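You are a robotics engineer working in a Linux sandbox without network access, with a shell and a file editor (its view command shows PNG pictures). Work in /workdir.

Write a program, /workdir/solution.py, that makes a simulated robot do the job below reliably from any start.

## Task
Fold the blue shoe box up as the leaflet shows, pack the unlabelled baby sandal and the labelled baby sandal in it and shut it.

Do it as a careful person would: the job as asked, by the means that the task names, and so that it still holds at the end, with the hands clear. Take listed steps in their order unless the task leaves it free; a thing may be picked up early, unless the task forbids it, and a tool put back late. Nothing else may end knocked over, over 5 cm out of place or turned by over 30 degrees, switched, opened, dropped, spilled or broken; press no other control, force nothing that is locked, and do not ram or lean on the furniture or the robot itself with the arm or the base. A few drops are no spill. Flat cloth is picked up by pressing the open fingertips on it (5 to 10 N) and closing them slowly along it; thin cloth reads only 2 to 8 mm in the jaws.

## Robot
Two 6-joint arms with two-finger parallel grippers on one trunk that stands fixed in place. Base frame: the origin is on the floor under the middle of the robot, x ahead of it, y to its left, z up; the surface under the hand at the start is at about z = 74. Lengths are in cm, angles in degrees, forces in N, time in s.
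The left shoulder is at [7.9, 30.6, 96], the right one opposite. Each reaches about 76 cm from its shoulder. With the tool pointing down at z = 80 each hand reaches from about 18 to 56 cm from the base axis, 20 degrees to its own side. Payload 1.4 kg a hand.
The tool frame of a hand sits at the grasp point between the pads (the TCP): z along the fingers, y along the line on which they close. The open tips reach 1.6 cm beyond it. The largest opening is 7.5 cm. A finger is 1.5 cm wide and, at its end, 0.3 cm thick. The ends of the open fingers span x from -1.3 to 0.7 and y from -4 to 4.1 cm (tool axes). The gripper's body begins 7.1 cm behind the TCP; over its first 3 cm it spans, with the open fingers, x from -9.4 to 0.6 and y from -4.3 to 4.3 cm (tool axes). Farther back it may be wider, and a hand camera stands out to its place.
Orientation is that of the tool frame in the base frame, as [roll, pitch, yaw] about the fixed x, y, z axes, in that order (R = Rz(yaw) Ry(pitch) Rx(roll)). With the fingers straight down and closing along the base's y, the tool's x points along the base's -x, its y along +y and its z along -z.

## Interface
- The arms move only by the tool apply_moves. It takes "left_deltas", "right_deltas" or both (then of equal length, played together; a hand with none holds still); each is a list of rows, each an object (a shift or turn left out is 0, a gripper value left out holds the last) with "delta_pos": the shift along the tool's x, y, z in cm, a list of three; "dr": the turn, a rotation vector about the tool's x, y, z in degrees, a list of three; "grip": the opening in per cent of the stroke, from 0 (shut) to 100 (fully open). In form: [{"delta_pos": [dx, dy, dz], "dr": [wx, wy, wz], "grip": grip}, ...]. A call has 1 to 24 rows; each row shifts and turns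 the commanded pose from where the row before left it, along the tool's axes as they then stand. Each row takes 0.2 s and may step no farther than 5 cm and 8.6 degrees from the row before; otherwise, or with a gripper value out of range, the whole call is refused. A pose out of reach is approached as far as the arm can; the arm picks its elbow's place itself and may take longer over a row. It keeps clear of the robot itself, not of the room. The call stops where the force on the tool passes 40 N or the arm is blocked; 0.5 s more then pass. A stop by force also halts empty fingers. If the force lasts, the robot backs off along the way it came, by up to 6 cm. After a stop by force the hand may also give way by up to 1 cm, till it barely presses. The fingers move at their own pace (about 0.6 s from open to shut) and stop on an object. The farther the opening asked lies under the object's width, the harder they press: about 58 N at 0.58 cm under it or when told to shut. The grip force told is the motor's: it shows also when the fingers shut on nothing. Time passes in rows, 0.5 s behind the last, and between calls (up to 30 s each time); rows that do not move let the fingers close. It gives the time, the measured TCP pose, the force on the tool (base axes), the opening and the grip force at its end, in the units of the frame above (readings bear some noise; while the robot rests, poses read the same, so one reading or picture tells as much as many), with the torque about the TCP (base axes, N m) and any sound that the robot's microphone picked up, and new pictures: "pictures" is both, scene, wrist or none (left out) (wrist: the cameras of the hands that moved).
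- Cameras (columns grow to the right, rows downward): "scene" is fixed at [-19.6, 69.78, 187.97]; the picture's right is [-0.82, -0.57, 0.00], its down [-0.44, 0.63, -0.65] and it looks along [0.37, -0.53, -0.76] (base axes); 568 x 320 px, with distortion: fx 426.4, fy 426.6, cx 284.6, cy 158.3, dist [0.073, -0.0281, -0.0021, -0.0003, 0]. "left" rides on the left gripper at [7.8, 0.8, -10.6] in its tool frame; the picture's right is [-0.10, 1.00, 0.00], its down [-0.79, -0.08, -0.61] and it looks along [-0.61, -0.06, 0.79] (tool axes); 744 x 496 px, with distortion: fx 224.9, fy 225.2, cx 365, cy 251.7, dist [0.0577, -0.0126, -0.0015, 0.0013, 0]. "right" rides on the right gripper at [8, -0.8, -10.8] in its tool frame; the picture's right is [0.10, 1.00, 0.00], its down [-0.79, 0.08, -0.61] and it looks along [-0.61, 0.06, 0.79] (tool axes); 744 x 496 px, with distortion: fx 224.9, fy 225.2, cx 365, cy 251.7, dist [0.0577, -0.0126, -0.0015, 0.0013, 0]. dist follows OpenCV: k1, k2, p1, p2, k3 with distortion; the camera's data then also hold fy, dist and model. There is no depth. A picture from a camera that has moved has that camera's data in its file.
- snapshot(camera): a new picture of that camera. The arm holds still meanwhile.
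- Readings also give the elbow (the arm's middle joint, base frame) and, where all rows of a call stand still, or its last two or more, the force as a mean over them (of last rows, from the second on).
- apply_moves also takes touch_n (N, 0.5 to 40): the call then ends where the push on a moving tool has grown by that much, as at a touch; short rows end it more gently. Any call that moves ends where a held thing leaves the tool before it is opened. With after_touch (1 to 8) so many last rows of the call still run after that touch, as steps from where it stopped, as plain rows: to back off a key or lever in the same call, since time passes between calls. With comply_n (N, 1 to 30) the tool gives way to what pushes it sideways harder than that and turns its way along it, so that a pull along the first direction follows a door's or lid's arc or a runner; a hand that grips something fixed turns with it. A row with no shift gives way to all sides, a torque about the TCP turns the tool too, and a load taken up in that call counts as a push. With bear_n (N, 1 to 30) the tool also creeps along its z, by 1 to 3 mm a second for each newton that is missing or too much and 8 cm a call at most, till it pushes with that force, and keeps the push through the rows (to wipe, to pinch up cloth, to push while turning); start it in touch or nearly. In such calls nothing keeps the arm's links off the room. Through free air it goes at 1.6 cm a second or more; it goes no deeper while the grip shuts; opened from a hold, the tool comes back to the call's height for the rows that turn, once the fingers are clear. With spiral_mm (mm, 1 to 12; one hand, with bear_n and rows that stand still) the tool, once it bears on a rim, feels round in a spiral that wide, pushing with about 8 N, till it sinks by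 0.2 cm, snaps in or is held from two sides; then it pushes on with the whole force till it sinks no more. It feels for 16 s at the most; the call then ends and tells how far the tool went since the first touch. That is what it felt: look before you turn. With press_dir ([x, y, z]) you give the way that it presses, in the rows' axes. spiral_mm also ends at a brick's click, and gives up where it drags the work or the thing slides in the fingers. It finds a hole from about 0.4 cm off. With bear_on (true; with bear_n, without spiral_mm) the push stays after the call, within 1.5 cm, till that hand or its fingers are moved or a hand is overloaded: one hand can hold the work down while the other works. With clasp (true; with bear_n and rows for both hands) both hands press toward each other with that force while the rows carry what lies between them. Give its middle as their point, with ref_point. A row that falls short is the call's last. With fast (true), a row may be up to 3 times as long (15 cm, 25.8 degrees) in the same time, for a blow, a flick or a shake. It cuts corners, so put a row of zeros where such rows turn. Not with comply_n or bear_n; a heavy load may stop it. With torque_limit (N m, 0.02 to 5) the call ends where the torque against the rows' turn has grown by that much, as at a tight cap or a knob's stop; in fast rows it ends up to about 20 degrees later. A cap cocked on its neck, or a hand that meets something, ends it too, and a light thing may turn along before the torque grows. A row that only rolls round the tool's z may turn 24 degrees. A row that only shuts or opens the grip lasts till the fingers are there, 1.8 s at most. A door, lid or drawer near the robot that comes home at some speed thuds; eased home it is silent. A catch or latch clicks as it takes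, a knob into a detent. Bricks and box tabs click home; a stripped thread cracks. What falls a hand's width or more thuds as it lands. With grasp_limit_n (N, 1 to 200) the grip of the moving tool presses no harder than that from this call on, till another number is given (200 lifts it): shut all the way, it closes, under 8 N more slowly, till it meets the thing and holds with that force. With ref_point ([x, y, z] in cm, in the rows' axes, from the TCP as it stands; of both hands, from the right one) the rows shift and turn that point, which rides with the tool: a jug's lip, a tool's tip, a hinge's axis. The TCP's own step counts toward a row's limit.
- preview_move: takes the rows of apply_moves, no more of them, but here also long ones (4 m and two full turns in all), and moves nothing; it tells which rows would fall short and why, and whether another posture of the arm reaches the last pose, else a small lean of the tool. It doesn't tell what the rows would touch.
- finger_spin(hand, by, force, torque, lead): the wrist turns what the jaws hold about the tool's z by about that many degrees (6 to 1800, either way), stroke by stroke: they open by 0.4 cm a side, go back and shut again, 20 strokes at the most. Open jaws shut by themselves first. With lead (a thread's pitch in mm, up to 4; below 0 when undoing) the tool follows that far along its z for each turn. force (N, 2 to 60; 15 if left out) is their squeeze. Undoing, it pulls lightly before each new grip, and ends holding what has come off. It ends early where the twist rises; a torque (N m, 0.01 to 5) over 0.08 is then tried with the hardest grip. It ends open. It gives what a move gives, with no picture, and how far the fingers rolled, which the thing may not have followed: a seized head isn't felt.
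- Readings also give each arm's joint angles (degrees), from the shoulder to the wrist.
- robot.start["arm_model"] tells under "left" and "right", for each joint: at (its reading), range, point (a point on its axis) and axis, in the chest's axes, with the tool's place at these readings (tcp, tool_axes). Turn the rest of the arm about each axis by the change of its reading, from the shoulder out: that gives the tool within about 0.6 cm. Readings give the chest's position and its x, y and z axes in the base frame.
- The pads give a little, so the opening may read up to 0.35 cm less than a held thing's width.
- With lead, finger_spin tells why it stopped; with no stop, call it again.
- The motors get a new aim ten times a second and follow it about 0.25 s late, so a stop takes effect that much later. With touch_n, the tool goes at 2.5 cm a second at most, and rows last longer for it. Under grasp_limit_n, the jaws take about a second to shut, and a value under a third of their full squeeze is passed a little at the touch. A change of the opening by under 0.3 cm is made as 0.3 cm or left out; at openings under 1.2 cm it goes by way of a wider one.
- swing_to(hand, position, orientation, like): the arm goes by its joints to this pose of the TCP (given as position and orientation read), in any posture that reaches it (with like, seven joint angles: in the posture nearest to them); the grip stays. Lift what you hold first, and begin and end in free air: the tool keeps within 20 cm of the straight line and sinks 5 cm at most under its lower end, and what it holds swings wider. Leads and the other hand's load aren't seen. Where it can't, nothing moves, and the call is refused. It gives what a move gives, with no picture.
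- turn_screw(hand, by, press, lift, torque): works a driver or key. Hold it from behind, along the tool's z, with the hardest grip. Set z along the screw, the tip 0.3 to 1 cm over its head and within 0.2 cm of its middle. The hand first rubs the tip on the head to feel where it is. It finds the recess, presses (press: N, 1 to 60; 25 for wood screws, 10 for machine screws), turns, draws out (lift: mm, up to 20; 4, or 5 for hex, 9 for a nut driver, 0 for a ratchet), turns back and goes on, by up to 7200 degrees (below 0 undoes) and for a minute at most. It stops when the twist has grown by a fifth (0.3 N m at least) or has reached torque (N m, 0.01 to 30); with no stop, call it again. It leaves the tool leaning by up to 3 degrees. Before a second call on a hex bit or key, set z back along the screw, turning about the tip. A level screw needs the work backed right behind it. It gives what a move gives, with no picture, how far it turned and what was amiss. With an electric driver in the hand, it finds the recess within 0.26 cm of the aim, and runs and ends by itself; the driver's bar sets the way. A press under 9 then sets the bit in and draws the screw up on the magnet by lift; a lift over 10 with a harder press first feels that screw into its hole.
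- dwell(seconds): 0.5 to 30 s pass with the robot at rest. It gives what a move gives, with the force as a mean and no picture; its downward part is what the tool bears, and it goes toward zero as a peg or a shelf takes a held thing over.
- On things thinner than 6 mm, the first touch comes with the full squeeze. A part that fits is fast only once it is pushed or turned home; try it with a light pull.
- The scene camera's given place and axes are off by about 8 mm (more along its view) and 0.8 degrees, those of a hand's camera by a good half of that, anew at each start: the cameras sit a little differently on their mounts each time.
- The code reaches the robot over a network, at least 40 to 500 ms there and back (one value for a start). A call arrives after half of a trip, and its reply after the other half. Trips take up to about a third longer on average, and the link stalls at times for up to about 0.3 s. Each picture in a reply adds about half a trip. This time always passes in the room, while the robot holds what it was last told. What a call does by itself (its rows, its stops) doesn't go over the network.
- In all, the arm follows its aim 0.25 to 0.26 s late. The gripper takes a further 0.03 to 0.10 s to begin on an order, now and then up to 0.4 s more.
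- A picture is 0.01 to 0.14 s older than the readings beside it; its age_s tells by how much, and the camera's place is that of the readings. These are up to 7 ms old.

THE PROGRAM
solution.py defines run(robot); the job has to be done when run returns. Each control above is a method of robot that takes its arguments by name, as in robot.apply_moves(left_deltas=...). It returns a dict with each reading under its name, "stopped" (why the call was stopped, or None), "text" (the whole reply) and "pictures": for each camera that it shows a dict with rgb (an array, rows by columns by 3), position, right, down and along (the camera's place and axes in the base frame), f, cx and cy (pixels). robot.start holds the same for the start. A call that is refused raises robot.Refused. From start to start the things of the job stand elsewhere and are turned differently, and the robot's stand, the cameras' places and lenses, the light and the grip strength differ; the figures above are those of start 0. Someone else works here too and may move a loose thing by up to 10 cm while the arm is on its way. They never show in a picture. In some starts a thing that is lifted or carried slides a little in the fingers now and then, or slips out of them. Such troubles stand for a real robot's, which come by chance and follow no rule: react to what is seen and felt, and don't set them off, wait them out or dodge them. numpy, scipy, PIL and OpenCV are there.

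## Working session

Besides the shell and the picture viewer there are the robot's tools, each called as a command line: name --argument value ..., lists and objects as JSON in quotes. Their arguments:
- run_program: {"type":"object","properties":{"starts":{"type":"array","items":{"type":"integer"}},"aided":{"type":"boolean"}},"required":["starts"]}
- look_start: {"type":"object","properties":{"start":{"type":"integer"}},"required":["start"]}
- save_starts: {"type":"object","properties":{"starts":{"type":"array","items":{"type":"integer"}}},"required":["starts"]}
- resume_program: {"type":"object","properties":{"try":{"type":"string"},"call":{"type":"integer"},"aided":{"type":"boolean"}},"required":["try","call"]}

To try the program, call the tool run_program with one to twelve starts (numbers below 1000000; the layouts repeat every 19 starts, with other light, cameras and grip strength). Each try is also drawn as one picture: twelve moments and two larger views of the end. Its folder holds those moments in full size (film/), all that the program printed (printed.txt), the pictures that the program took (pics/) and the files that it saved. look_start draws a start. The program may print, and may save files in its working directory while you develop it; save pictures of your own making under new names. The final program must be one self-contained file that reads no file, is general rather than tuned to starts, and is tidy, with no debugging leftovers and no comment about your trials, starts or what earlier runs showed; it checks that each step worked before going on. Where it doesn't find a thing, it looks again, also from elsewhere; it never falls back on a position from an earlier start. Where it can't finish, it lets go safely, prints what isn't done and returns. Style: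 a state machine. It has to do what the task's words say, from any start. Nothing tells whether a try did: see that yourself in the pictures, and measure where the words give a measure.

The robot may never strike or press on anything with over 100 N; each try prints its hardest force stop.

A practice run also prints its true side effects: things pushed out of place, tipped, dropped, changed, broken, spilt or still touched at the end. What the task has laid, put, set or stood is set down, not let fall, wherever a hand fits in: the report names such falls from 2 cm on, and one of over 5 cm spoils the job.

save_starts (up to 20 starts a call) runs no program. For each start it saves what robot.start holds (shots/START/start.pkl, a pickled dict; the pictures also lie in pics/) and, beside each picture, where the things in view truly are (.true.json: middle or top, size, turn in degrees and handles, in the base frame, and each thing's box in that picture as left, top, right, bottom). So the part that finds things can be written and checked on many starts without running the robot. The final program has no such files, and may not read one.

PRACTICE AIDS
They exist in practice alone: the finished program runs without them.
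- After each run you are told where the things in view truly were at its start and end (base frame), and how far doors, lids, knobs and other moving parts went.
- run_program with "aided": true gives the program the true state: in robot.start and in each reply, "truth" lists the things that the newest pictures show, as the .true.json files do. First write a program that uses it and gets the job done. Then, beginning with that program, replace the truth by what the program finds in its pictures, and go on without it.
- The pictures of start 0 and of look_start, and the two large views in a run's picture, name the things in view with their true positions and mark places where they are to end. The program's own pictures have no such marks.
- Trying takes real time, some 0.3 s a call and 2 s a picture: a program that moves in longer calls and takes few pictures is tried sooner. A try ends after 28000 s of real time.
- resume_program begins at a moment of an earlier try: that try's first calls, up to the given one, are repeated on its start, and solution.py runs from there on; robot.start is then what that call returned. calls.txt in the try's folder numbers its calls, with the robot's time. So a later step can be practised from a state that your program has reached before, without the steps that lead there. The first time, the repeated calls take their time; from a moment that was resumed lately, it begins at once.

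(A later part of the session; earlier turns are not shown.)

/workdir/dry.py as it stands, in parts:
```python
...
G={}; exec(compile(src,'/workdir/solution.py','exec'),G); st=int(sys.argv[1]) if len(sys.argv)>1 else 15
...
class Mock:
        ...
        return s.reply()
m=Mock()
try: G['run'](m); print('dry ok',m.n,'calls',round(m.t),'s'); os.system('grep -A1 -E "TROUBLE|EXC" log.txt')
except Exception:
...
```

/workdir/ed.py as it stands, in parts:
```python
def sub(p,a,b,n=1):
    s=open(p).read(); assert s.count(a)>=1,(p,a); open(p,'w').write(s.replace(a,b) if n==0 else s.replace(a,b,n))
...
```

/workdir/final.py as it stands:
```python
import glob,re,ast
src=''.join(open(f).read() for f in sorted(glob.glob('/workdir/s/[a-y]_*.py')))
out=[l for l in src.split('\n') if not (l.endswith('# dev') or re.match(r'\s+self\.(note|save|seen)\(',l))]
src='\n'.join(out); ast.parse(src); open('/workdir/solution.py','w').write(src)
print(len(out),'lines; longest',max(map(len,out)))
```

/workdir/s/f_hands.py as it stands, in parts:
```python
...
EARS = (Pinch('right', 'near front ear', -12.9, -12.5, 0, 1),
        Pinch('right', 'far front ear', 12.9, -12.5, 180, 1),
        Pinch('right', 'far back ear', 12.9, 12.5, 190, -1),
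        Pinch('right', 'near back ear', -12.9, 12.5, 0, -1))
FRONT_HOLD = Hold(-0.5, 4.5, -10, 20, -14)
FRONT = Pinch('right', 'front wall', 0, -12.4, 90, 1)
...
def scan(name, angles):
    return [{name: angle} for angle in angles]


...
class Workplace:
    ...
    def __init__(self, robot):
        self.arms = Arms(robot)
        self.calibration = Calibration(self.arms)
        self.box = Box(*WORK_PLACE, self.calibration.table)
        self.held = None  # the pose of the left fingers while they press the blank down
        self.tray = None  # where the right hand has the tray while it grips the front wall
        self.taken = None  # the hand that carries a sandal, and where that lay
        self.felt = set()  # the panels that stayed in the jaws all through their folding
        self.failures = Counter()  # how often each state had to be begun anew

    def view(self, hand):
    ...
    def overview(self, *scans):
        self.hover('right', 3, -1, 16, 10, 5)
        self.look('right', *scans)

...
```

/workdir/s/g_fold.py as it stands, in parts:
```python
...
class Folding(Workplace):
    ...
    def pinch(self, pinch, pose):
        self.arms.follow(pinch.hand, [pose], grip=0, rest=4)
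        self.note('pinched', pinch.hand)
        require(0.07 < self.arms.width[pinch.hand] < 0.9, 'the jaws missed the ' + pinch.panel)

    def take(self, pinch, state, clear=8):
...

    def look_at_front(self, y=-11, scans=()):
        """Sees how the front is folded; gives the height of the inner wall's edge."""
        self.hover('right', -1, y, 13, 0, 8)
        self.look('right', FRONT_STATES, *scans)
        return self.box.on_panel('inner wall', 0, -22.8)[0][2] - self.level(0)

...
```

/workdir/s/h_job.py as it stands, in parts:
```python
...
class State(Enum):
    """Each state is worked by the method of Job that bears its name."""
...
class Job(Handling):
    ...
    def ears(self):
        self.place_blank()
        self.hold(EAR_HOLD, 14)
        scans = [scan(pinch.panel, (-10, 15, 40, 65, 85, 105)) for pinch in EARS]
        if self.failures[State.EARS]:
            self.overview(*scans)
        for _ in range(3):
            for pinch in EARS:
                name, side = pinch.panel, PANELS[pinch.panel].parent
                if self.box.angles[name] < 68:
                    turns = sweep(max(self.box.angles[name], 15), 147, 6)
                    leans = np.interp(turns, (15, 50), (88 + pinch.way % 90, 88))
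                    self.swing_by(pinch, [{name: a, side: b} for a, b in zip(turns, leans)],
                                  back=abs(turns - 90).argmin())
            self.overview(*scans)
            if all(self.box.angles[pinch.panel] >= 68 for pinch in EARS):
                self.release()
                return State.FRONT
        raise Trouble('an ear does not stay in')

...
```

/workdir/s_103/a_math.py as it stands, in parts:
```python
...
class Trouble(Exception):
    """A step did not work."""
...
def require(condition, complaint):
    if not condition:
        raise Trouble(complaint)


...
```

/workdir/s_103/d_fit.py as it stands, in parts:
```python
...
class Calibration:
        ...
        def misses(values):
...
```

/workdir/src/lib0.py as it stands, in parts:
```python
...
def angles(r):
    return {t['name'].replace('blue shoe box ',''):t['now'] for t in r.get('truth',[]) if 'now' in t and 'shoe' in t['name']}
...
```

View /workdir/v/a.png

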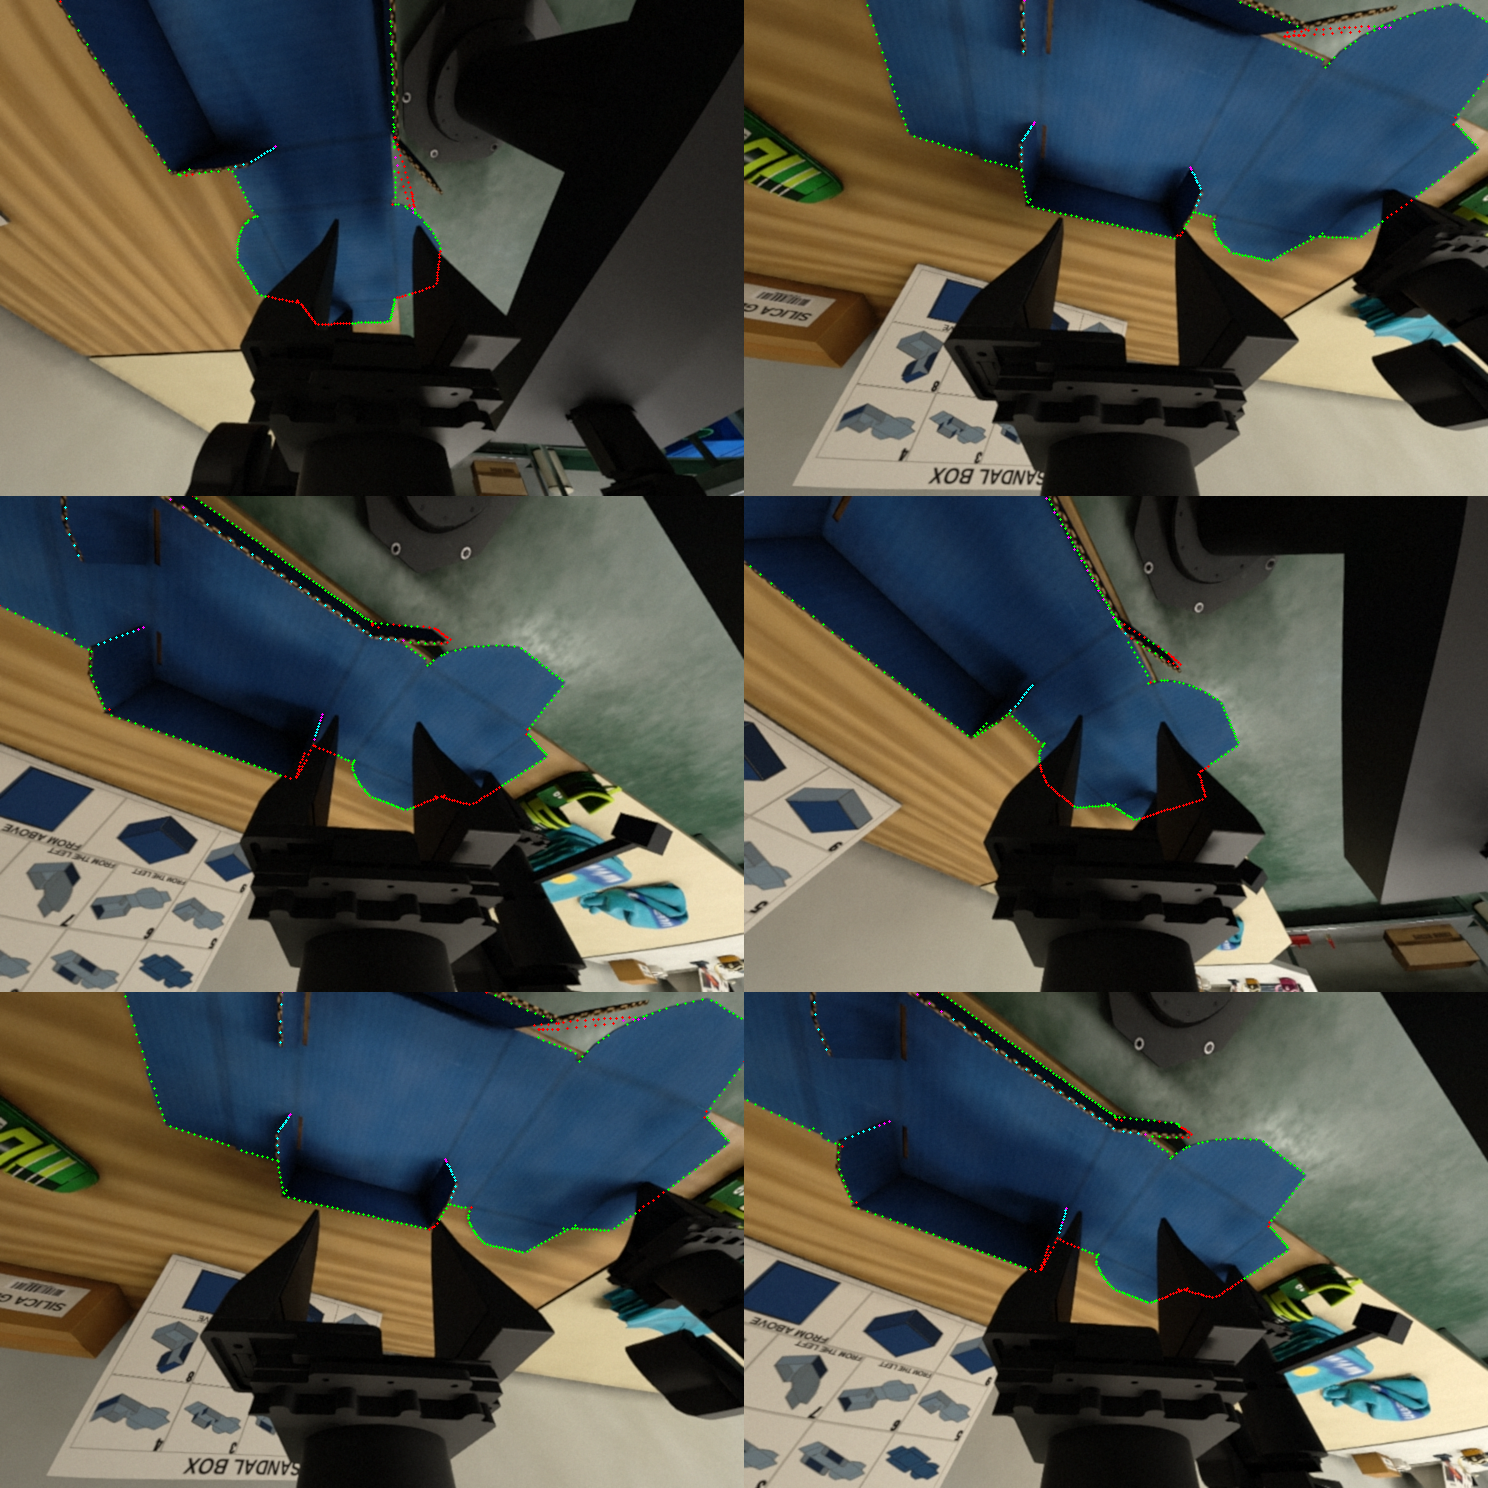

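```bash
cd /workdir; cp -r s s_104; python3 - <<'E'
from ed import *
sub(F,"FRONT_HOLD = ","EAR_GUESSES = -8, -32, -45, 20, -20, 50  # where the jaws seek an ear, one miss after another\nFRONT_HOLD = ")
sub(F,'''        self.felt = set()  # the panels that stayed in the jaws all through their folding
        self.failures = Counter()  # how often each state had to be begun anew
''','''        self.pinched = set()  # the panels that have been in the jaws
        self.felt = set()  # those that stayed there all through their folding
        self.misses = Counter()  # how often the jaws missed each panel
        self.failures = Counter()  # how often each state had to be begun anew
''')
sub(G,'''        require(0.07 < self.arms.width[pinch.hand] < 0.9, 'the jaws missed the ' + pinch.panel)
''','''        if not 0.07 < self.arms.width[pinch.hand] < 0.9:
            self.misses[pinch.panel] += 1
            raise Trouble('the jaws missed the ' + pinch.panel)
        self.pinched.add(pinch.panel)
''')
sub(G,'''    def look_at_front(self''','''    def look_at_ears(self):
        """Sees how the ears that were handled stand; one still bent outward hardly shows."""
        self.overview(*(scan(pinch.panel, (-10, 15, 40, 65, 85, 105)) for pinch in EARS
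                        if pinch.panel in self.pinched))

    def look_at_front(self''')
sub(H,'''        scans = [scan(pinch.panel, (-10, 15, 40, 65, 85, 105)) for pinch in EARS]
        if self.failures[State.EARS]:
            self.overview(*scans)
''','''        if self.failures[State.EARS]:
            self.look_at_ears()
''')
sub(H,'''                if self.box.angles[name] < 68:
                    turns''','''                if name not in self.pinched:
                    self.box.angles[name] = EAR_GUESSES[self.misses[name] % len(EAR_GUESSES)]
                if self.box.angles[name] < 68:
                    turns''')
sub(H,'''            self.overview(*scans)
            if all(self.box.angles[pinch.panel] >= 68''','''            self.look_at_ears()
            if all(self.box.angles[pinch.panel] >= 68''')
sub('dry.py',"m=Mock()\n","if os.environ.get('EAR'): G['EAR_GUESSES']=(float(os.environ['EAR']),)\nm=Mock()\n")
E
grep -n "def ears" -A24 s/h_job.py; grep -n "def save" -A16 s/z_dev.py | cut -c1-200
python3 mk.py 'j.limit=8; GO'; (EAR=-32 python3 dry.py 8 > v/d1.txt 2>&1 & EAR=-45 python3 dry.py 2 > v/d2.txt 2>&1 & python3 dry.py 8 > v/d3.txt 2>&1 & EAR=50 python3 dry.py 8 > v/d4.txt 2>&1 & wait); for f in v/d1.txt v/d2.txt v/d3.txt v/d4.txt; do echo == $f; grep -E 'take:.*ears|pinch:.*swing|dry|Error|TROUBLE|Trace' $f | cut -c1-150; done
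```

```text
284:    def ears(self):
285-        self.place_blank()
286-        self.hold(EAR_HOLD, 14)
287-        if self.failures[State.EARS]:
288-            self.look_at_ears()
289-        for _ in range(3):
290-            for pinch in EARS:
291-                name, side = pinch.panel, PANELS[pinch.panel].parent
292-                if name not in self.pinched:
293-                    self.box.angles[name] = EAR_GUESSES[self.misses[name] % len(EAR_GUESSES)]
294-                if self.box.angles[name] < 68:
295-                    turns = sweep(max(self.box.angles[name], 15), 147, 6)
296-                    leans = np.interp(turns, (15, 50), (88 + pinch.way % 90, 88))
297-                    self.swing_by(pinch, [{name: a, side: b} for a, b in zip(turns, leans)],
298-                                  back=abs(turns - 90).argmin())
299-            self.look_at_ears()
300-            if all(self.box.angles[pinch.panel] >= 68 for pinch in EARS):
301-                self.release()
302-                return State.FRONT
303-        raise Trouble('an ear does not stay in')
304-
305-    def loosen_front(self):
306-        """Tips the blank forward by an ear, so that the table creases the front wall."""
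307-        self.swing_by(EARS[0], [{'base': a, 'front wall': a} for a in sweep(0, 38, 4)], back=0)
308-        self.box.angles['front wall'] = 12
94:    def save(s, name, lost=False):
95-        if isinstance(name, State):
96-            s.state = name.name; name = name.name.lower()
97-            if s.until == s.state: s.until = None; s.save(name); raise Halt()
98-        s.c += 1; name = '%s%d' % (name, s.c)
99-        log('CHECKPOINT', name, s.arms.robot.time, 'lost' * lost)
100-        c = dict(s.calibration.__dict__); c['brightest'] = {h: b.copy() for h, b in (c['brightest'] or {}).items()}
101-        for b in c['brightest'].values(): b[:190] = 0; b[340:] = 0; b[:, :230] = 0; b[:, 520:] = 0
102-        if len(c['places']) > 1 and s.state != 'LAY_OUT': c['brightest'] = {}
103-        rest = {k: v for k, v in s.__dict__.items() if k in ('held', 'tray', 'taken', 'state', 'c') or k not in ('arms', 'calibration', 'box', 'failures', 'pending', 'k', 'count', 'troubles', 'lim
104-        pickle.dump(dict(arms={k: v for k, v in s.arms.__dict__.items() if k not in ('robot', 'reply', 'read', 'width')}, cal=plain(c), box=s.box.__dict__, rest=rest, things=s.arms.robot.things, t
105-    def load(s, robot, d):
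106-        s.arms = Arms(robot); s.arms.__dict__.update(d['arms']); s.arms.take(robot.start); s.__dict__.update(d['rest']); s.failures = Counter()
107-        robot.things = {**d['things'], **robot.things}; robot.time = d['time']
108-        s.calibration = Calibration.__new__(Calibration); s.calibration.__dict__.update(rich(d['cal']))
109-        s.box = Box(0, 0, 0, 74); s.box.__dict__.update(d['box'])
110-DRY = None
== v/d1.txt
pinch:1311 < take:1327 < swing_by:1354 | card 1.1 ('left', 'f1up')
dry ok 341 calls 855 s
== v/d2.txt
pinch:1311 < take:1327 < swing_by:1354 | card 1.1 ('left', 'f1up')
dry ok 342 calls 862 s
== v/d3.txt
pinch:1311 < take:1327 < swing_by:1354 | card 1.1 ('left', 'f1up')
dry ok 341 calls 855 s
== v/d4.txt
pinch:1311 < take:1327 < swing_by:1354 | card 1.1 ('left', 'f1up')
dry ok 341 calls 847 s
```

```bash
cd /workdir; python3 final.py; python3 -m py_compile solution.py && echo compiled; grep -n -E '# dev|note\(|\.save\(|open\(|pickle|truth|fmt\(' solution.py; diff v/final_104.py solution.py; cp solution.py v/final_105.py
```

```text
2043 lines; longest 100
compiled
929a930
> EAR_GUESSES = -8, -32, -45, 20, -20, 50  # where the jaws seek an ear, one miss after another
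988c989,991
<         self.felt = set()  # the panels that stayed in the jaws all through their folding
---
>         self.pinched = set()  # the panels that have been in the jaws
>         self.felt = set()  # those that stayed there all through their folding
>         self.misses = Counter()  # how often the jaws missed each panel
1298c1301,1304
<         require(0.07 < self.arms.width[pinch.hand] < 0.9, 'the jaws missed the ' + pinch.panel)
---
>         if not 0.07 < self.arms.width[pinch.hand] < 0.9:
>             self.misses[pinch.panel] += 1
>             raise Trouble('the jaws missed the ' + pinch.panel)
>         self.pinched.add(pinch.panel)
1338a1345,1349
>     def look_at_ears(self):
>         """Sees how the ears that were handled stand; one still bent outward hardly shows."""
>         self.overview(*(scan(pinch.panel, (-10, 15, 40, 65, 85, 105)) for pinch in EARS
>                         if pinch.panel in self.pinched))
> 
1834d1844
<         scans = [scan(pinch.panel, (-10, 15, 40, 65, 85, 105)) for pinch in EARS]
1836c1846
<             self.overview(*scans)
---
>             self.look_at_ears()
1839a1850,1851
>                 if name not in self.pinched:
>                     self.box.angles[name] = EAR_GUESSES[self.misses[name] % len(EAR_GUESSES)]
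1845c1857
<             self.overview(*scans)
---
>             self.look_at_ears()
```

run_program --starts '[407,418,420,421,422,424,426,428,431,432,434,435]'

```text
start 407: the program ran to its end; ended at 999 s after 414 calls; force stops 0; side effects: none; picture: runs/105_start407/film.png
truly, at the start (base frame, cm): blue shoe box middle [48.8, -15.0, 74.1], turned 36.0 degrees; unlabelled baby sandal middle [62.0, 20.9, 76.6], turned -118.0 degrees; blue shoe box inside top [48.7, -14.9, 74.2], turned 36.0 degrees; labelled baby sandal middle [53.5, -50.7, 76.6], turned -49.0 degrees; folded child t-shirt middle [50.1, 50.8, 79.1], turned -90.0 degrees; folded child t-shirt middle [50.3, 51.5, 77.1], turned -89.0 degrees; folded child t-shirt middle [49.1, 50.9, 75.0], turned -91.0 degrees; blue shoe box lid flap middle [27.8, 14.0, 74.1], turned to 0.0 degrees (shut 90.0, open 0.0); blue shoe box left front ear middle [46.0, -31.5, 74.1], turned to -0.0 degrees (shut 90.0, open 0.0); blue shoe box right lid wing middle [43.1, 11.4, 74.1], turned to 0.0 degrees (shut 90.0, open 0.0); top drawer cabinet drawer middle [-10.0, -75.1, 87.2], slid to 0.0 (shut 0.0, open 37.5); blue shoe box left side middle [39.1, -22.1, 74.1], turned to -0.0 degrees (shut 90.0, open 0.0); second drawer cabinet drawer middle [-10.0, -75.1, 77.9], slid to 0.0 (shut 0.0, open 37.5)
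truly, at the end (base frame, cm): blue shoe box wall top middle [34.8, -16.6, 80.8], turned to 86.7 degrees (shut 90.0, open 0.0); folded child t-shirt middle [50.1, 50.8, 79.1], turned -90.0 degrees; blue shoe box front wall middle [34.7, -16.9, 77.5], turned to 89.6 degrees (shut 90.0, open 0.0); blue shoe box inner wall middle [34.9, -16.3, 77.5], turned to 92.6 degrees (shut 90.0, open 0.0); folded child t-shirt middle [50.3, 51.5, 77.1], turned -89.0 degrees; folded child t-shirt middle [49.1, 50.9, 75.0], turned -91.0 degrees; blue shoe box lid middle [38.8, -8.2, 80.5], turned to 93.1 degrees (shut 90.0, open 0.0); blue shoe box right side middle [46.4, -12.4, 77.5], turned to 89.5 degrees (shut 90.0, open 0.0); blue shoe box right lid wing middle [46.2, -12.0, 77.9], turned to 88.5 degrees (shut 90.0, open 0.0); blue shoe box left lid wing middle [31.2, -4.9, 77.9], turned to 88.5 degrees (shut 90.0, open 0.0); blue shoe box left side middle [30.8, -5.0, 77.5], turned to 89.5 degrees (shut 90.0, open 0.0); blue shoe box back wall middle [42.5, -0.4, 77.5], turned to 88.7 degrees (shut 90.0, open 0.0)
truly, parts that move: blue shoe box lid flap turns from 90 (shut) to 0 (open) degrees: 0 at the start, -6 to 119.3 on the way, 87 at the end; blue shoe box left front ear turns from 90 (shut) to 0 (open) degrees: -0 at the start, -46.3 to 146.6 on the way, 89.6 at the end; blue shoe box right lid wing turns from 90 (shut) to 0 (open) degrees: 0 at the start, 0 to 146.2 on the way, 88.5 at the end; top drawer cabinet drawer slides from 0 (shut) to 375 (open) mm: 0 at the start, 0 to 0 on the way, 0 at the end; blue shoe box left side turns from 90 (shut) to 0 (open) degrees: -0 at the start, -6.7 to 153.1 on the way, 89.5 at the end; second drawer cabinet drawer slides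 from 0 (shut) to 375 (open) mm: 0 at the start, 0 to 0 on the way, 0 at the end; blue shoe box lid turns from 90 (shut) to 0 (open) degrees: -0 at the start, -3.3 to 93.1 on the way, 93.1 at the end; blue shoe box left back ear turns from 90 (shut) to 0 (open) degrees: 0 at the start, -46.2 to 146.6 on the way, 90.4 at the end
The sandals are packed and the box is shut.

start 418: the program ran to its end; ended at 986 s after 445 calls; force stops 1, the hardest at 40 N; side effects: none; picture: runs/105_start418/film.png
truly, at the start (base frame, cm): blue shoe box middle [31.4, -10.7, 74.1], turned 16.0 degrees; unlabelled baby sandal middle [35.3, 29.6, 76.6], turned 50.0 degrees; blue shoe box inside top [31.4, -10.6, 74.2], turned 16.0 degrees; labelled baby sandal middle [31.6, -47.9, 76.6], turned -98.0 degrees; blue shoe box back wall middle [28.0, 1.2, 74.1], turned to -0.0 degrees (shut 90.0, open 0.0); blue shoe box lid middle [24.7, 12.7, 74.1], turned to -0.0 degrees (shut 90.0, open 0.0); blue shoe box left back ear middle [16.7, -2.8, 74.1], turned to 0.0 degrees (shut 90.0, open 0.0); blue shoe box right back ear middle [39.7, 3.8, 74.1], turned to 0.0 degrees (shut 90.0, open 0.0); blue shoe box left lid wing middle [14.2, 10.1, 74.1], turned to -0.0 degrees (shut 90.0, open 0.0); blue shoe box right lid wing middle [35.0, 16.1, 74.1], turned to 0.0 degrees (shut 90.0, open 0.0); blue shoe box left side middle [19.9, -14.0, 74.1], turned to -0.0 degrees (shut 90.0, open 0.0); blue shoe box lid flap middle [21.5, 23.7, 74.1], turned to 0.0 degrees (shut 90.0, open 0.0); blue shoe box right side middle [42.9, -7.4, 74.1], turned to -0.0 degrees (shut 90.0, open 0.0); blue shoe box left front ear middle [23.2, -25.3, 74.1], turned to -0.0 degrees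 (shut 90.0, open 0.0); blue shoe box wall top middle [35.9, -26.1, 74.1], turned to -0.0 degrees (shut 90.0, open 0.0); blue shoe box front wall middle [34.9, -22.6, 74.1], turned to -0.0 degrees (shut 90.0, open 0.0)
truly, at the end (base frame, cm): folded child t-shirt middle [35.1, 55.8, 79.1], turned -90.0 degrees; folded child t-shirt middle [35.3, 56.5, 77.1], turned -89.0 degrees; folded child t-shirt middle [34.1, 55.9, 75.0], turned -91.0 degrees; blue shoe box wall top middle [34.0, -17.6, 80.8], turned to 90.9 degrees (shut 90.0, open 0.0); blue shoe box front wall middle [33.9, -17.8, 77.5], turned to 89.6 degrees (shut 90.0, open 0.0); blue shoe box inner wall middle [34.1, -17.3, 77.5], turned to 88.5 degrees (shut 90.0, open 0.0); blue shoe box lid middle [38.2, -9.1, 80.5], turned to 93.3 degrees (shut 90.0, open 0.0); blue shoe box right side middle [45.7, -13.6, 77.5], turned to 89.5 degrees (shut 90.0, open 0.0); blue shoe box right lid wing middle [45.5, -13.2, 77.9], turned to 88.5 degrees (shut 90.0, open 0.0); blue shoe box left lid wing middle [30.7, -5.7, 77.9], turned to 88.5 degrees (shut 90.0, open 0.0); blue shoe box left side middle [30.3, -5.8, 77.5], turned to 89.9 degrees (shut 90.0, open 0.0); blue shoe box back wall middle [42.1, -1.5, 77.5], turned to 88.2 degrees (shut 90.0, open 0.0)
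truly, parts that move: blue shoe box back wall turns from 90 (shut) to 0 (open) degrees: -0 at the start, -0.9 to 90.4 on the way, 88.2 at the end; blue shoe box lid turns from 90 (shut) to 0 (open) degrees: -0 at the start, -2.1 to 93.3 on the way, 93.3 at the end; blue shoe box left back ear turns from 90 (shut) to 0 (open) degrees: 0 at the start, -52 to 145.9 on the way, 89.5 at the end; blue shoe box right back ear turns from 90 (shut) to 0 (open) degrees: 0 at the start, -26.6 to 148.5 on the way, 89.6 at the end; blue shoe box left lid wing turns from 90 (shut) to 0 (open) degrees: -0 at the start, -0.3 to 145.8 on the way, 88.5 at the end; blue shoe box right lid wing turns from 90 (shut) to 0 (open) degrees: 0 at the start, 0 to 146.1 on the way, 88.5 at the end; blue shoe box left side turns from 90 (shut) to 0 (open) degrees: -0 at the start, -0 to 154.4 on the way, 89.9 at the end; blue shoe box lid flap turns from 90 (shut) to 0 (open) degrees: 0 at the start, -4.7 to 119.1 on the way, 86.7 at the end
The sandals are packed and the box is shut.

start 420: the program ran to its end; ended at 925 s after 410 calls; force stops 1, the hardest at 40 N; side effects: none; picture: runs/105_start420/film.png
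truly, at the start (base frame, cm): blue shoe box middle [51.6, -4.5, 74.1], turned 162.0 degrees; unlabelled baby sandal middle [55.6, 26.7, 76.6], turned 70.0 degrees; blue shoe box inside top [51.6, -4.7, 74.2], turned 162.0 degrees; labelled baby sandal middle [35.8, -53.9, 76.6], turned -31.0 degrees; blue shoe box right lid wing middle [33.7, -24.8, 74.1], turned to 0.0 degrees (shut 90.0, open 0.0); blue shoe box right back ear middle [36.7, -12.0, 74.1], turned to 0.0 degrees (shut 90.0, open 0.0); blue shoe box lid middle [44.2, -27.7, 74.1], turned to -0.0 degrees (shut 90.0, open 0.0); folded child t-shirt middle [45.1, 55.8, 79.1], turned -90.0 degrees; folded child t-shirt middle [45.3, 56.5, 77.1], turned -89.0 degrees; blue shoe box back wall middle [47.8, -16.3, 74.1], turned to -0.0 degrees (shut 90.0, open 0.0); blue shoe box lid flap middle [40.7, -38.7, 74.1], turned to 0.0 degrees (shut 90.0, open 0.0); folded child t-shirt middle [44.1, 55.9, 75.0], turned -91.0 degrees; blue shoe box left lid wing middle [54.4, -31.4, 74.1], turned to -0.0 degrees (shut 90.0, open 0.0); blue shoe box right side middle [40.2, -0.9, 74.1], turned to -0.0 degrees (shut 90.0, open 0.0); blue shoe box left back ear middle [59.4, -19.3, 74.1], turned to 0.0 degrees (shut 90.0, open 0.0); blue shoe box left side middle [63.0, -8.2, 74.1], turned to -0.0 degrees (shut 90.0, open 0.0)
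truly, at the end (base frame, cm): blue shoe box middle [37.5, 9.8, 74.1], turned -151.0 degrees; unlabelled baby sandal middle [40.1, 6.4, 76.9], turned 125.0 degrees; labelled baby sandal middle [36.2, 13.0, 76.9], turned 119.0 degrees; blue shoe box wall top middle [33.2, 17.5, 80.8], turned to 90.0 degrees (shut 90.0, open 0.0); blue shoe box front wall middle [33.1, 17.7, 77.5], turned to 89.6 degrees (shut 90.0, open 0.0); blue shoe box lid flap middle [33.6, 16.8, 77.4], turned to 86.7 degrees (shut 90.0, open 0.0); blue shoe box lid middle [37.8, 9.2, 80.5], turned to 93.3 degrees (shut 90.0, open 0.0); blue shoe box left side middle [45.1, 14.0, 77.5], turned to 89.5 degrees (shut 90.0, open 0.0); blue shoe box left lid wing middle [44.9, 13.6, 77.9], turned to 88.5 degrees (shut 90.0, open 0.0); blue shoe box right lid wing middle [30.4, 5.5, 77.9], turned to 88.5 degrees (shut 90.0, open 0.0); blue shoe box right side middle [30.0, 5.6, 77.5], turned to 89.5 degrees (shut 90.0, open 0.0); blue shoe box left back ear middle [46.8, 4.9, 77.5], turned to 89.9 degrees (shut 90.0, open 0.0); blue shoe box right back ear middle [36.8, -0.7, 77.5], turned to 89.9 degrees (shut 90.0, open 0.0); blue shoe box back wall middle [42.0, 1.8, 77.5], turned to 88.5 degrees (shut 90.0, open 0.0)
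truly, parts that move: blue shoe box right lid wing turns from 90 (shut) to 0 (open) degrees: 0 at the start, 0 to 145 on the way, 88.5 at the end; blue shoe box right back ear turns from 90 (shut) to 0 (open) degrees: 0 at the start, -29.9 to 145.5 on the way, 89.9 at the end; blue shoe box lid turns from 90 (shut) to 0 (open) degrees: -0 at the start, -2 to 93.3 on the way, 93.3 at the end; blue shoe box back wall turns from 90 (shut) to 0 (open) degrees: -0 at the start, -0.1 to 90.4 on the way, 88.5 at the end; blue shoe box lid flap turns from 90 (shut) to 0 (open) degrees: 0 at the start, -4.3 to 120 on the way, 86.7 at the end; blue shoe box left lid wing turns from 90 (shut) to 0 (open) degrees: -0 at the start, -0 to 146.7 on the way, 88.5 at the end; blue shoe box right side turns from 90 (shut) to 0 (open) degrees: -0 at the start, -0 to 149.1 on the way, 89.5 at the end; blue shoe box left back ear turns from 90 (shut) to 0 (open) degrees: 0 at the start, -29.6 to 149.7 on the way, 89.9 at the end
The sandals are packed and the box is shut.

start 421: the program ran to its end; ended at 1221 s after 503 calls; force stops 1, the hardest at 40 N; side effects: none; picture: runs/105_start421/film.png
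truly, at the start (base frame, cm): blue shoe box middle [51.7, -16.1, 74.1], turned 18.0 degrees; unlabelled baby sandal middle [40.7, 33.8, 76.6], turned -51.0 degrees; blue shoe box inside top [51.6, -16.0, 74.2], turned 18.0 degrees; labelled baby sandal middle [46.1, -45.6, 76.6], turned 119.0 degrees; tape dispenser middle [8.0, -73.0, 99.6], turned -160.0 degrees; blue shoe box left lid wing middle [33.6, 4.0, 74.1], turned to 0.0 degrees (shut 90.0, open 0.0); blue shoe box lid middle [44.0, 7.0, 74.1], turned to -0.0 degrees (shut 90.0, open 0.0); blue shoe box lid flap middle [40.4, 17.9, 74.1], turned to 0.0 degrees (shut 90.0, open 0.0); blue shoe box left back ear middle [36.7, -8.7, 74.1], turned to 0.0 degrees (shut 90.0, open 0.0); blue shoe box back wall middle [47.8, -4.3, 74.1], turned to -0.0 degrees (shut 90.0, open 0.0); marker pen middle [-10.0, -65.0, 96.9], turned -70.0 degrees; blue shoe box right lid wing middle [54.2, 10.8, 74.1], turned to 0.0 degrees (shut 90.0, open 0.0); blue shoe box left front ear middle [44.0, -31.0, 74.1], turned to -0.0 degrees (shut 90.0, open 0.0); top drawer cabinet drawer middle [-10.0, -65.1, 87.2], slid to 0.0 (shut 0.0, open 37.5); blue shoe box left side middle [40.3, -19.9, 74.1], turned to -0.0 degrees (shut 90.0, open 0.0); second drawer cabinet drawer middle [-10.0, -65.1, 77.9], slid to 0.0 (shut 0.0, open 37.5)
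truly, at the end (base frame, cm): blue shoe box wall top middle [35.0, -17.6, 80.8], turned to 85.5 degrees (shut 90.0, open 0.0); blue shoe box front wall middle [34.8, -17.8, 77.5], turned to 89.6 degrees (shut 90.0, open 0.0); blue shoe box inner wall middle [35.1, -17.3, 77.5], turned to 93.9 degrees (shut 90.0, open 0.0); blue shoe box lid flap middle [35.3, -16.9, 77.9], turned to 88.1 degrees (shut 90.0, open 0.0); folded child t-shirt middle [50.1, 60.8, 79.1], turned -90.0 degrees; folded child t-shirt middle [50.3, 61.5, 77.1], turned -89.0 degrees; folded child t-shirt middle [49.1, 60.9, 75.0], turned -91.0 degrees; blue shoe box lid middle [39.4, -9.2, 80.8], turned to 91.9 degrees (shut 90.0, open 0.0); blue shoe box right lid wing middle [46.5, -13.5, 78.1], turned to 88.4 degrees (shut 90.0, open 0.0); blue shoe box right side middle [46.8, -13.9, 77.5], turned to 89.3 degrees (shut 90.0, open 0.0); blue shoe box left lid wing middle [31.9, -5.7, 78.1], turned to 88.4 degrees (shut 90.0, open 0.0); blue shoe box left side middle [31.5, -5.7, 77.5], turned to 89.3 degrees (shut 90.0, open 0.0); tape dispenser middle [8.0, -73.0, 99.6], turned -160.0 degrees; blue shoe box back wall middle [43.4, -1.7, 77.5], turned to 88.2 degrees (shut 90.0, open 0.0)
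truly, parts that move: blue shoe box left lid wing turns from 90 (shut) to 0 (open) degrees: 0 at the start, 0 to 146.5 on the way, 88.4 at the end; blue shoe box lid turns from 90 (shut) to 0 (open) degrees: -0 at the start, -9.8 to 91.9 on the way, 91.9 at the end; blue shoe box lid flap turns from 90 (shut) to 0 (open) degrees: 0 at the start, -5.2 to 116.7 on the way, 88.1 at the end; blue shoe box left back ear turns from 90 (shut) to 0 (open) degrees: 0 at the start, -18.6 to 146.6 on the way, 89.6 at the end; blue shoe box back wall turns from 90 (shut) to 0 (open) degrees: -0 at the start, -0.7 to 90.4 on the way, 88.2 at the end; blue shoe box right lid wing turns from 90 (shut) to 0 (open) degrees: 0 at the start, 0 to 145.6 on the way, 88.4 at the end; blue shoe box left front ear turns from 90 (shut) to 0 (open) degrees: -0 at the start, -18.7 to 147 on the way, 89.6 at the end; top drawer cabinet drawer slides from 0 (shut) to 375 (open) mm: 0 at the start, 0 to 0 on the way, 0 at the end
laying the blank out: stopped in row 3 (left hand): the force on the tool passed its limit at 40 N (the readings are from after the stop); the commanded pose is now the measured one
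folding the near side up: the near side lies flat again
The sandals are packed and the box is shut.

start 422: the program ran to its end; ended at 926 s after 407 calls; force stops 0; side effects: none; picture: runs/105_start422/film.png
truly, at the start (base frame, cm): blue shoe box middle [39.3, -14.2, 74.1], turned 29.0 degrees; unlabelled baby sandal middle [49.2, 23.1, 76.6], turned 45.0 degrees; blue shoe box inside top [39.3, -14.0, 74.2], turned 29.0 degrees; labelled baby sandal middle [56.4, -47.2, 76.6], turned 165.0 degrees; folded child t-shirt middle [40.1, 60.8, 79.1], turned -90.0 degrees; folded child t-shirt middle [40.3, 61.5, 77.1], turned -89.0 degrees; folded child t-shirt middle [39.1, 60.9, 75.0], turned -91.0 degrees; blue shoe box lid flap middle [21.8, 17.1, 74.1], turned to 0.0 degrees (shut 90.0, open 0.0); blue shoe box right lid wing middle [36.7, 12.7, 74.1], turned to 0.0 degrees (shut 90.0, open 0.0); blue shoe box left front ear middle [34.7, -30.2, 74.1], turned to -0.0 degrees (shut 90.0, open 0.0); blue shoe box lid middle [27.4, 7.1, 74.1], turned to -0.0 degrees (shut 90.0, open 0.0); blue shoe box left side middle [28.9, -20.0, 74.1], turned to -0.0 degrees (shut 90.0, open 0.0); blue shoe box inner wall middle [48.9, -31.2, 74.1], turned to -0.0 degrees (shut 90.0, open 0.0); top drawer cabinet drawer middle [-20.0, -65.1, 87.2], slid to 0.0 (shut 0.0, open 37.5); blue shoe box wall top middle [47.2, -28.1, 74.1], turned to -0.0 degrees (shut 90.0, open 0.0); blue shoe box front wall middle [45.4, -25.0, 74.1], turned to -0.0 degrees (shut 90.0, open 0.0)
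truly, at the end (base frame, cm): blue shoe box wall top middle [33.6, -18.9, 80.8], turned to 87.7 degrees (shut 90.0, open 0.0); blue shoe box front wall middle [33.5, -19.2, 77.5], turned to 89.6 degrees (shut 90.0, open 0.0); folded child t-shirt middle [40.1, 60.8, 79.1], turned -90.0 degrees; blue shoe box inner wall middle [33.8, -18.6, 77.5], turned to 91.6 degrees (shut 90.0, open 0.0); blue shoe box lid flap middle [34.0, -18.3, 77.5], turned to 87.6 degrees (shut 90.0, open 0.0); folded child t-shirt middle [40.3, 61.5, 77.1], turned -89.0 degrees; folded child t-shirt middle [39.1, 60.9, 75.0], turned -91.0 degrees; blue shoe box lid middle [38.3, -10.8, 80.6], turned to 92.5 degrees (shut 90.0, open 0.0); blue shoe box right lid wing middle [45.3, -15.3, 78.0], turned to 88.5 degrees (shut 90.0, open 0.0); blue shoe box right side middle [45.5, -15.6, 77.5], turned to 89.4 degrees (shut 90.0, open 0.0); blue shoe box left lid wing middle [30.9, -7.0, 78.0], turned to 88.5 degrees (shut 90.0, open 0.0); blue shoe box left side middle [30.5, -7.0, 77.5], turned to 89.4 degrees (shut 90.0, open 0.0); blue shoe box back wall middle [42.6, -3.4, 77.5], turned to 88.8 degrees (shut 90.0, open 0.0)
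truly, parts that move: blue shoe box lid flap turns from 90 (shut) to 0 (open) degrees: 0 at the start, -8.4 to 118 on the way, 87.6 at the end; blue shoe box right lid wing turns from 90 (shut) to 0 (open) degrees: 0 at the start, -0.7 to 147 on the way, 88.5 at the end; blue shoe box left front ear turns from 90 (shut) to 0 (open) degrees: -0 at the start, -12.3 to 145.9 on the way, 89.6 at the end; blue shoe box lid turns from 90 (shut) to 0 (open) degrees: -0 at the start, -2.9 to 92.5 on the way, 92.5 at the end; blue shoe box left side turns from 90 (shut) to 0 (open) degrees: -0 at the start, -0 to 142.3 on the way, 89.4 at the end; blue shoe box inner wall turns from 90 (shut) to 0 (open) degrees: -0 at the start, -0.1 to 124.6 on the way, 91.6 at the end; top drawer cabinet drawer slides from 0 (shut) to 375 (open) mm: 0 at the start, 0 to 0 on the way, 0 at the end; blue shoe box wall top turns from 90 (shut) to 0 (open) degrees: -0 at the start, -0 to 91.2 on the way, 87.7 at the end
The sandals are packed and the box is shut.

start 424: the program ran to its end; ended at 892 s after 410 calls; force stops 0; side effects: none; picture: runs/105_start424/film.png
truly, at the start (base frame, cm): blue shoe box middle [38.1, -13.6, 74.1], turned -28.0 degrees; unlabelled baby sandal middle [48.8, 32.5, 76.6], turned -41.0 degrees; blue shoe box inside top [38.2, -13.5, 74.2], turned -28.0 degrees; labelled baby sandal middle [43.8, -46.7, 76.6], turned -117.0 degrees; folded child t-shirt middle [40.1, 60.8, 79.1], turned -90.0 degrees; folded child t-shirt middle [40.3, 61.5, 77.1], turned -89.0 degrees; folded child t-shirt middle [39.1, 60.9, 75.0], turned -91.0 degrees; blue shoe box inner wall middle [29.0, -30.9, 74.1], turned to -0.0 degrees (shut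 90.0, open 0.0); blue shoe box wall top middle [30.7, -27.8, 74.1], turned to -0.0 degrees (shut 90.0, open 0.0); blue shoe box left lid wing middle [40.0, 13.4, 74.1], turned to -0.0 degrees (shut 90.0, open 0.0); blue shoe box front wall middle [32.4, -24.6, 74.1], turned to -0.0 degrees (shut 90.0, open 0.0); blue shoe box right front ear middle [43.2, -29.5, 74.1], turned to -0.0 degrees (shut 90.0, open 0.0); blue shoe box lid flap middle [54.8, 18.1, 74.1], turned to 0.0 degrees (shut 90.0, open 0.0); blue shoe box left front ear middle [22.1, -18.4, 74.1], turned to -0.0 degrees (shut 90.0, open 0.0)
truly, at the end (base frame, cm): blue shoe box wall top middle [34.0, -18.6, 80.8], turned to 86.6 degrees (shut 90.0, open 0.0); folded child t-shirt middle [40.1, 60.8, 79.1], turned -90.0 degrees; blue shoe box front wall middle [33.8, -18.8, 77.5], turned to 89.6 degrees (shut 90.0, open 0.0); blue shoe box inner wall middle [34.1, -18.3, 77.5], turned to 92.8 degrees (shut 90.0, open 0.0); blue shoe box lid flap middle [34.3, -17.9, 77.6], turned to 87.6 degrees (shut 90.0, open 0.0); folded child t-shirt middle [40.3, 61.5, 77.1], turned -89.0 degrees; folded child t-shirt middle [39.1, 60.9, 75.0], turned -91.0 degrees; blue shoe box lid middle [38.5, -10.3, 80.6], turned to 92.4 degrees (shut 90.0, open 0.0); blue shoe box right lid wing middle [45.6, -14.7, 78.0], turned to 88.5 degrees (shut 90.0, open 0.0); blue shoe box right side middle [45.8, -15.1, 77.5], turned to 89.4 degrees (shut 90.0, open 0.0); blue shoe box left lid wing middle [31.1, -6.6, 78.0], turned to 88.5 degrees (shut 90.0, open 0.0); blue shoe box left side middle [30.7, -6.6, 77.5], turned to 89.4 degrees (shut 90.0, open 0.0); blue shoe box back wall middle [42.7, -2.9, 77.5], turned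 to 88.4 degrees (shut 90.0, open 0.0)
truly, parts that move: blue shoe box inner wall turns from 90 (shut) to 0 (open) degrees: -0 at the start, -0 to 123.9 on the way, 92.8 at the end; blue shoe box wall top turns from 90 (shut) to 0 (open) degrees: -0 at the start, -0 to 90.1 on the way, 86.6 at the end; blue shoe box left lid wing turns from 90 (shut) to 0 (open) degrees: -0 at the start, -0 to 146 on the way, 88.5 at the end; blue shoe box front wall turns from 90 (shut) to 0 (open) degrees: -0 at the start, -0.7 to 91.5 on the way, 89.6 at the end; blue shoe box right front ear turns from 90 (shut) to 0 (open) degrees: -0 at the start, -26.5 to 141.6 on the way, 89.6 at the end; blue shoe box lid flap turns from 90 (shut) to 0 (open) degrees: 0 at the start, -4.6 to 118.1 on the way, 87.6 at the end; blue shoe box left front ear turns from 90 (shut) to 0 (open) degrees: -0 at the start, -18.9 to 146 on the way, 89.6 at the end; blue shoe box lid turns from 90 (shut) to 0 (open) degrees: -0 at the start, -2.2 to 92.4 on the way, 92.4 at the end
The sandals are packed and the box is shut.

start 426: the program ran to its end; ended at 1124 s after 424 calls; force stops 0; side effects: none; picture: runs/105_start426/film.png
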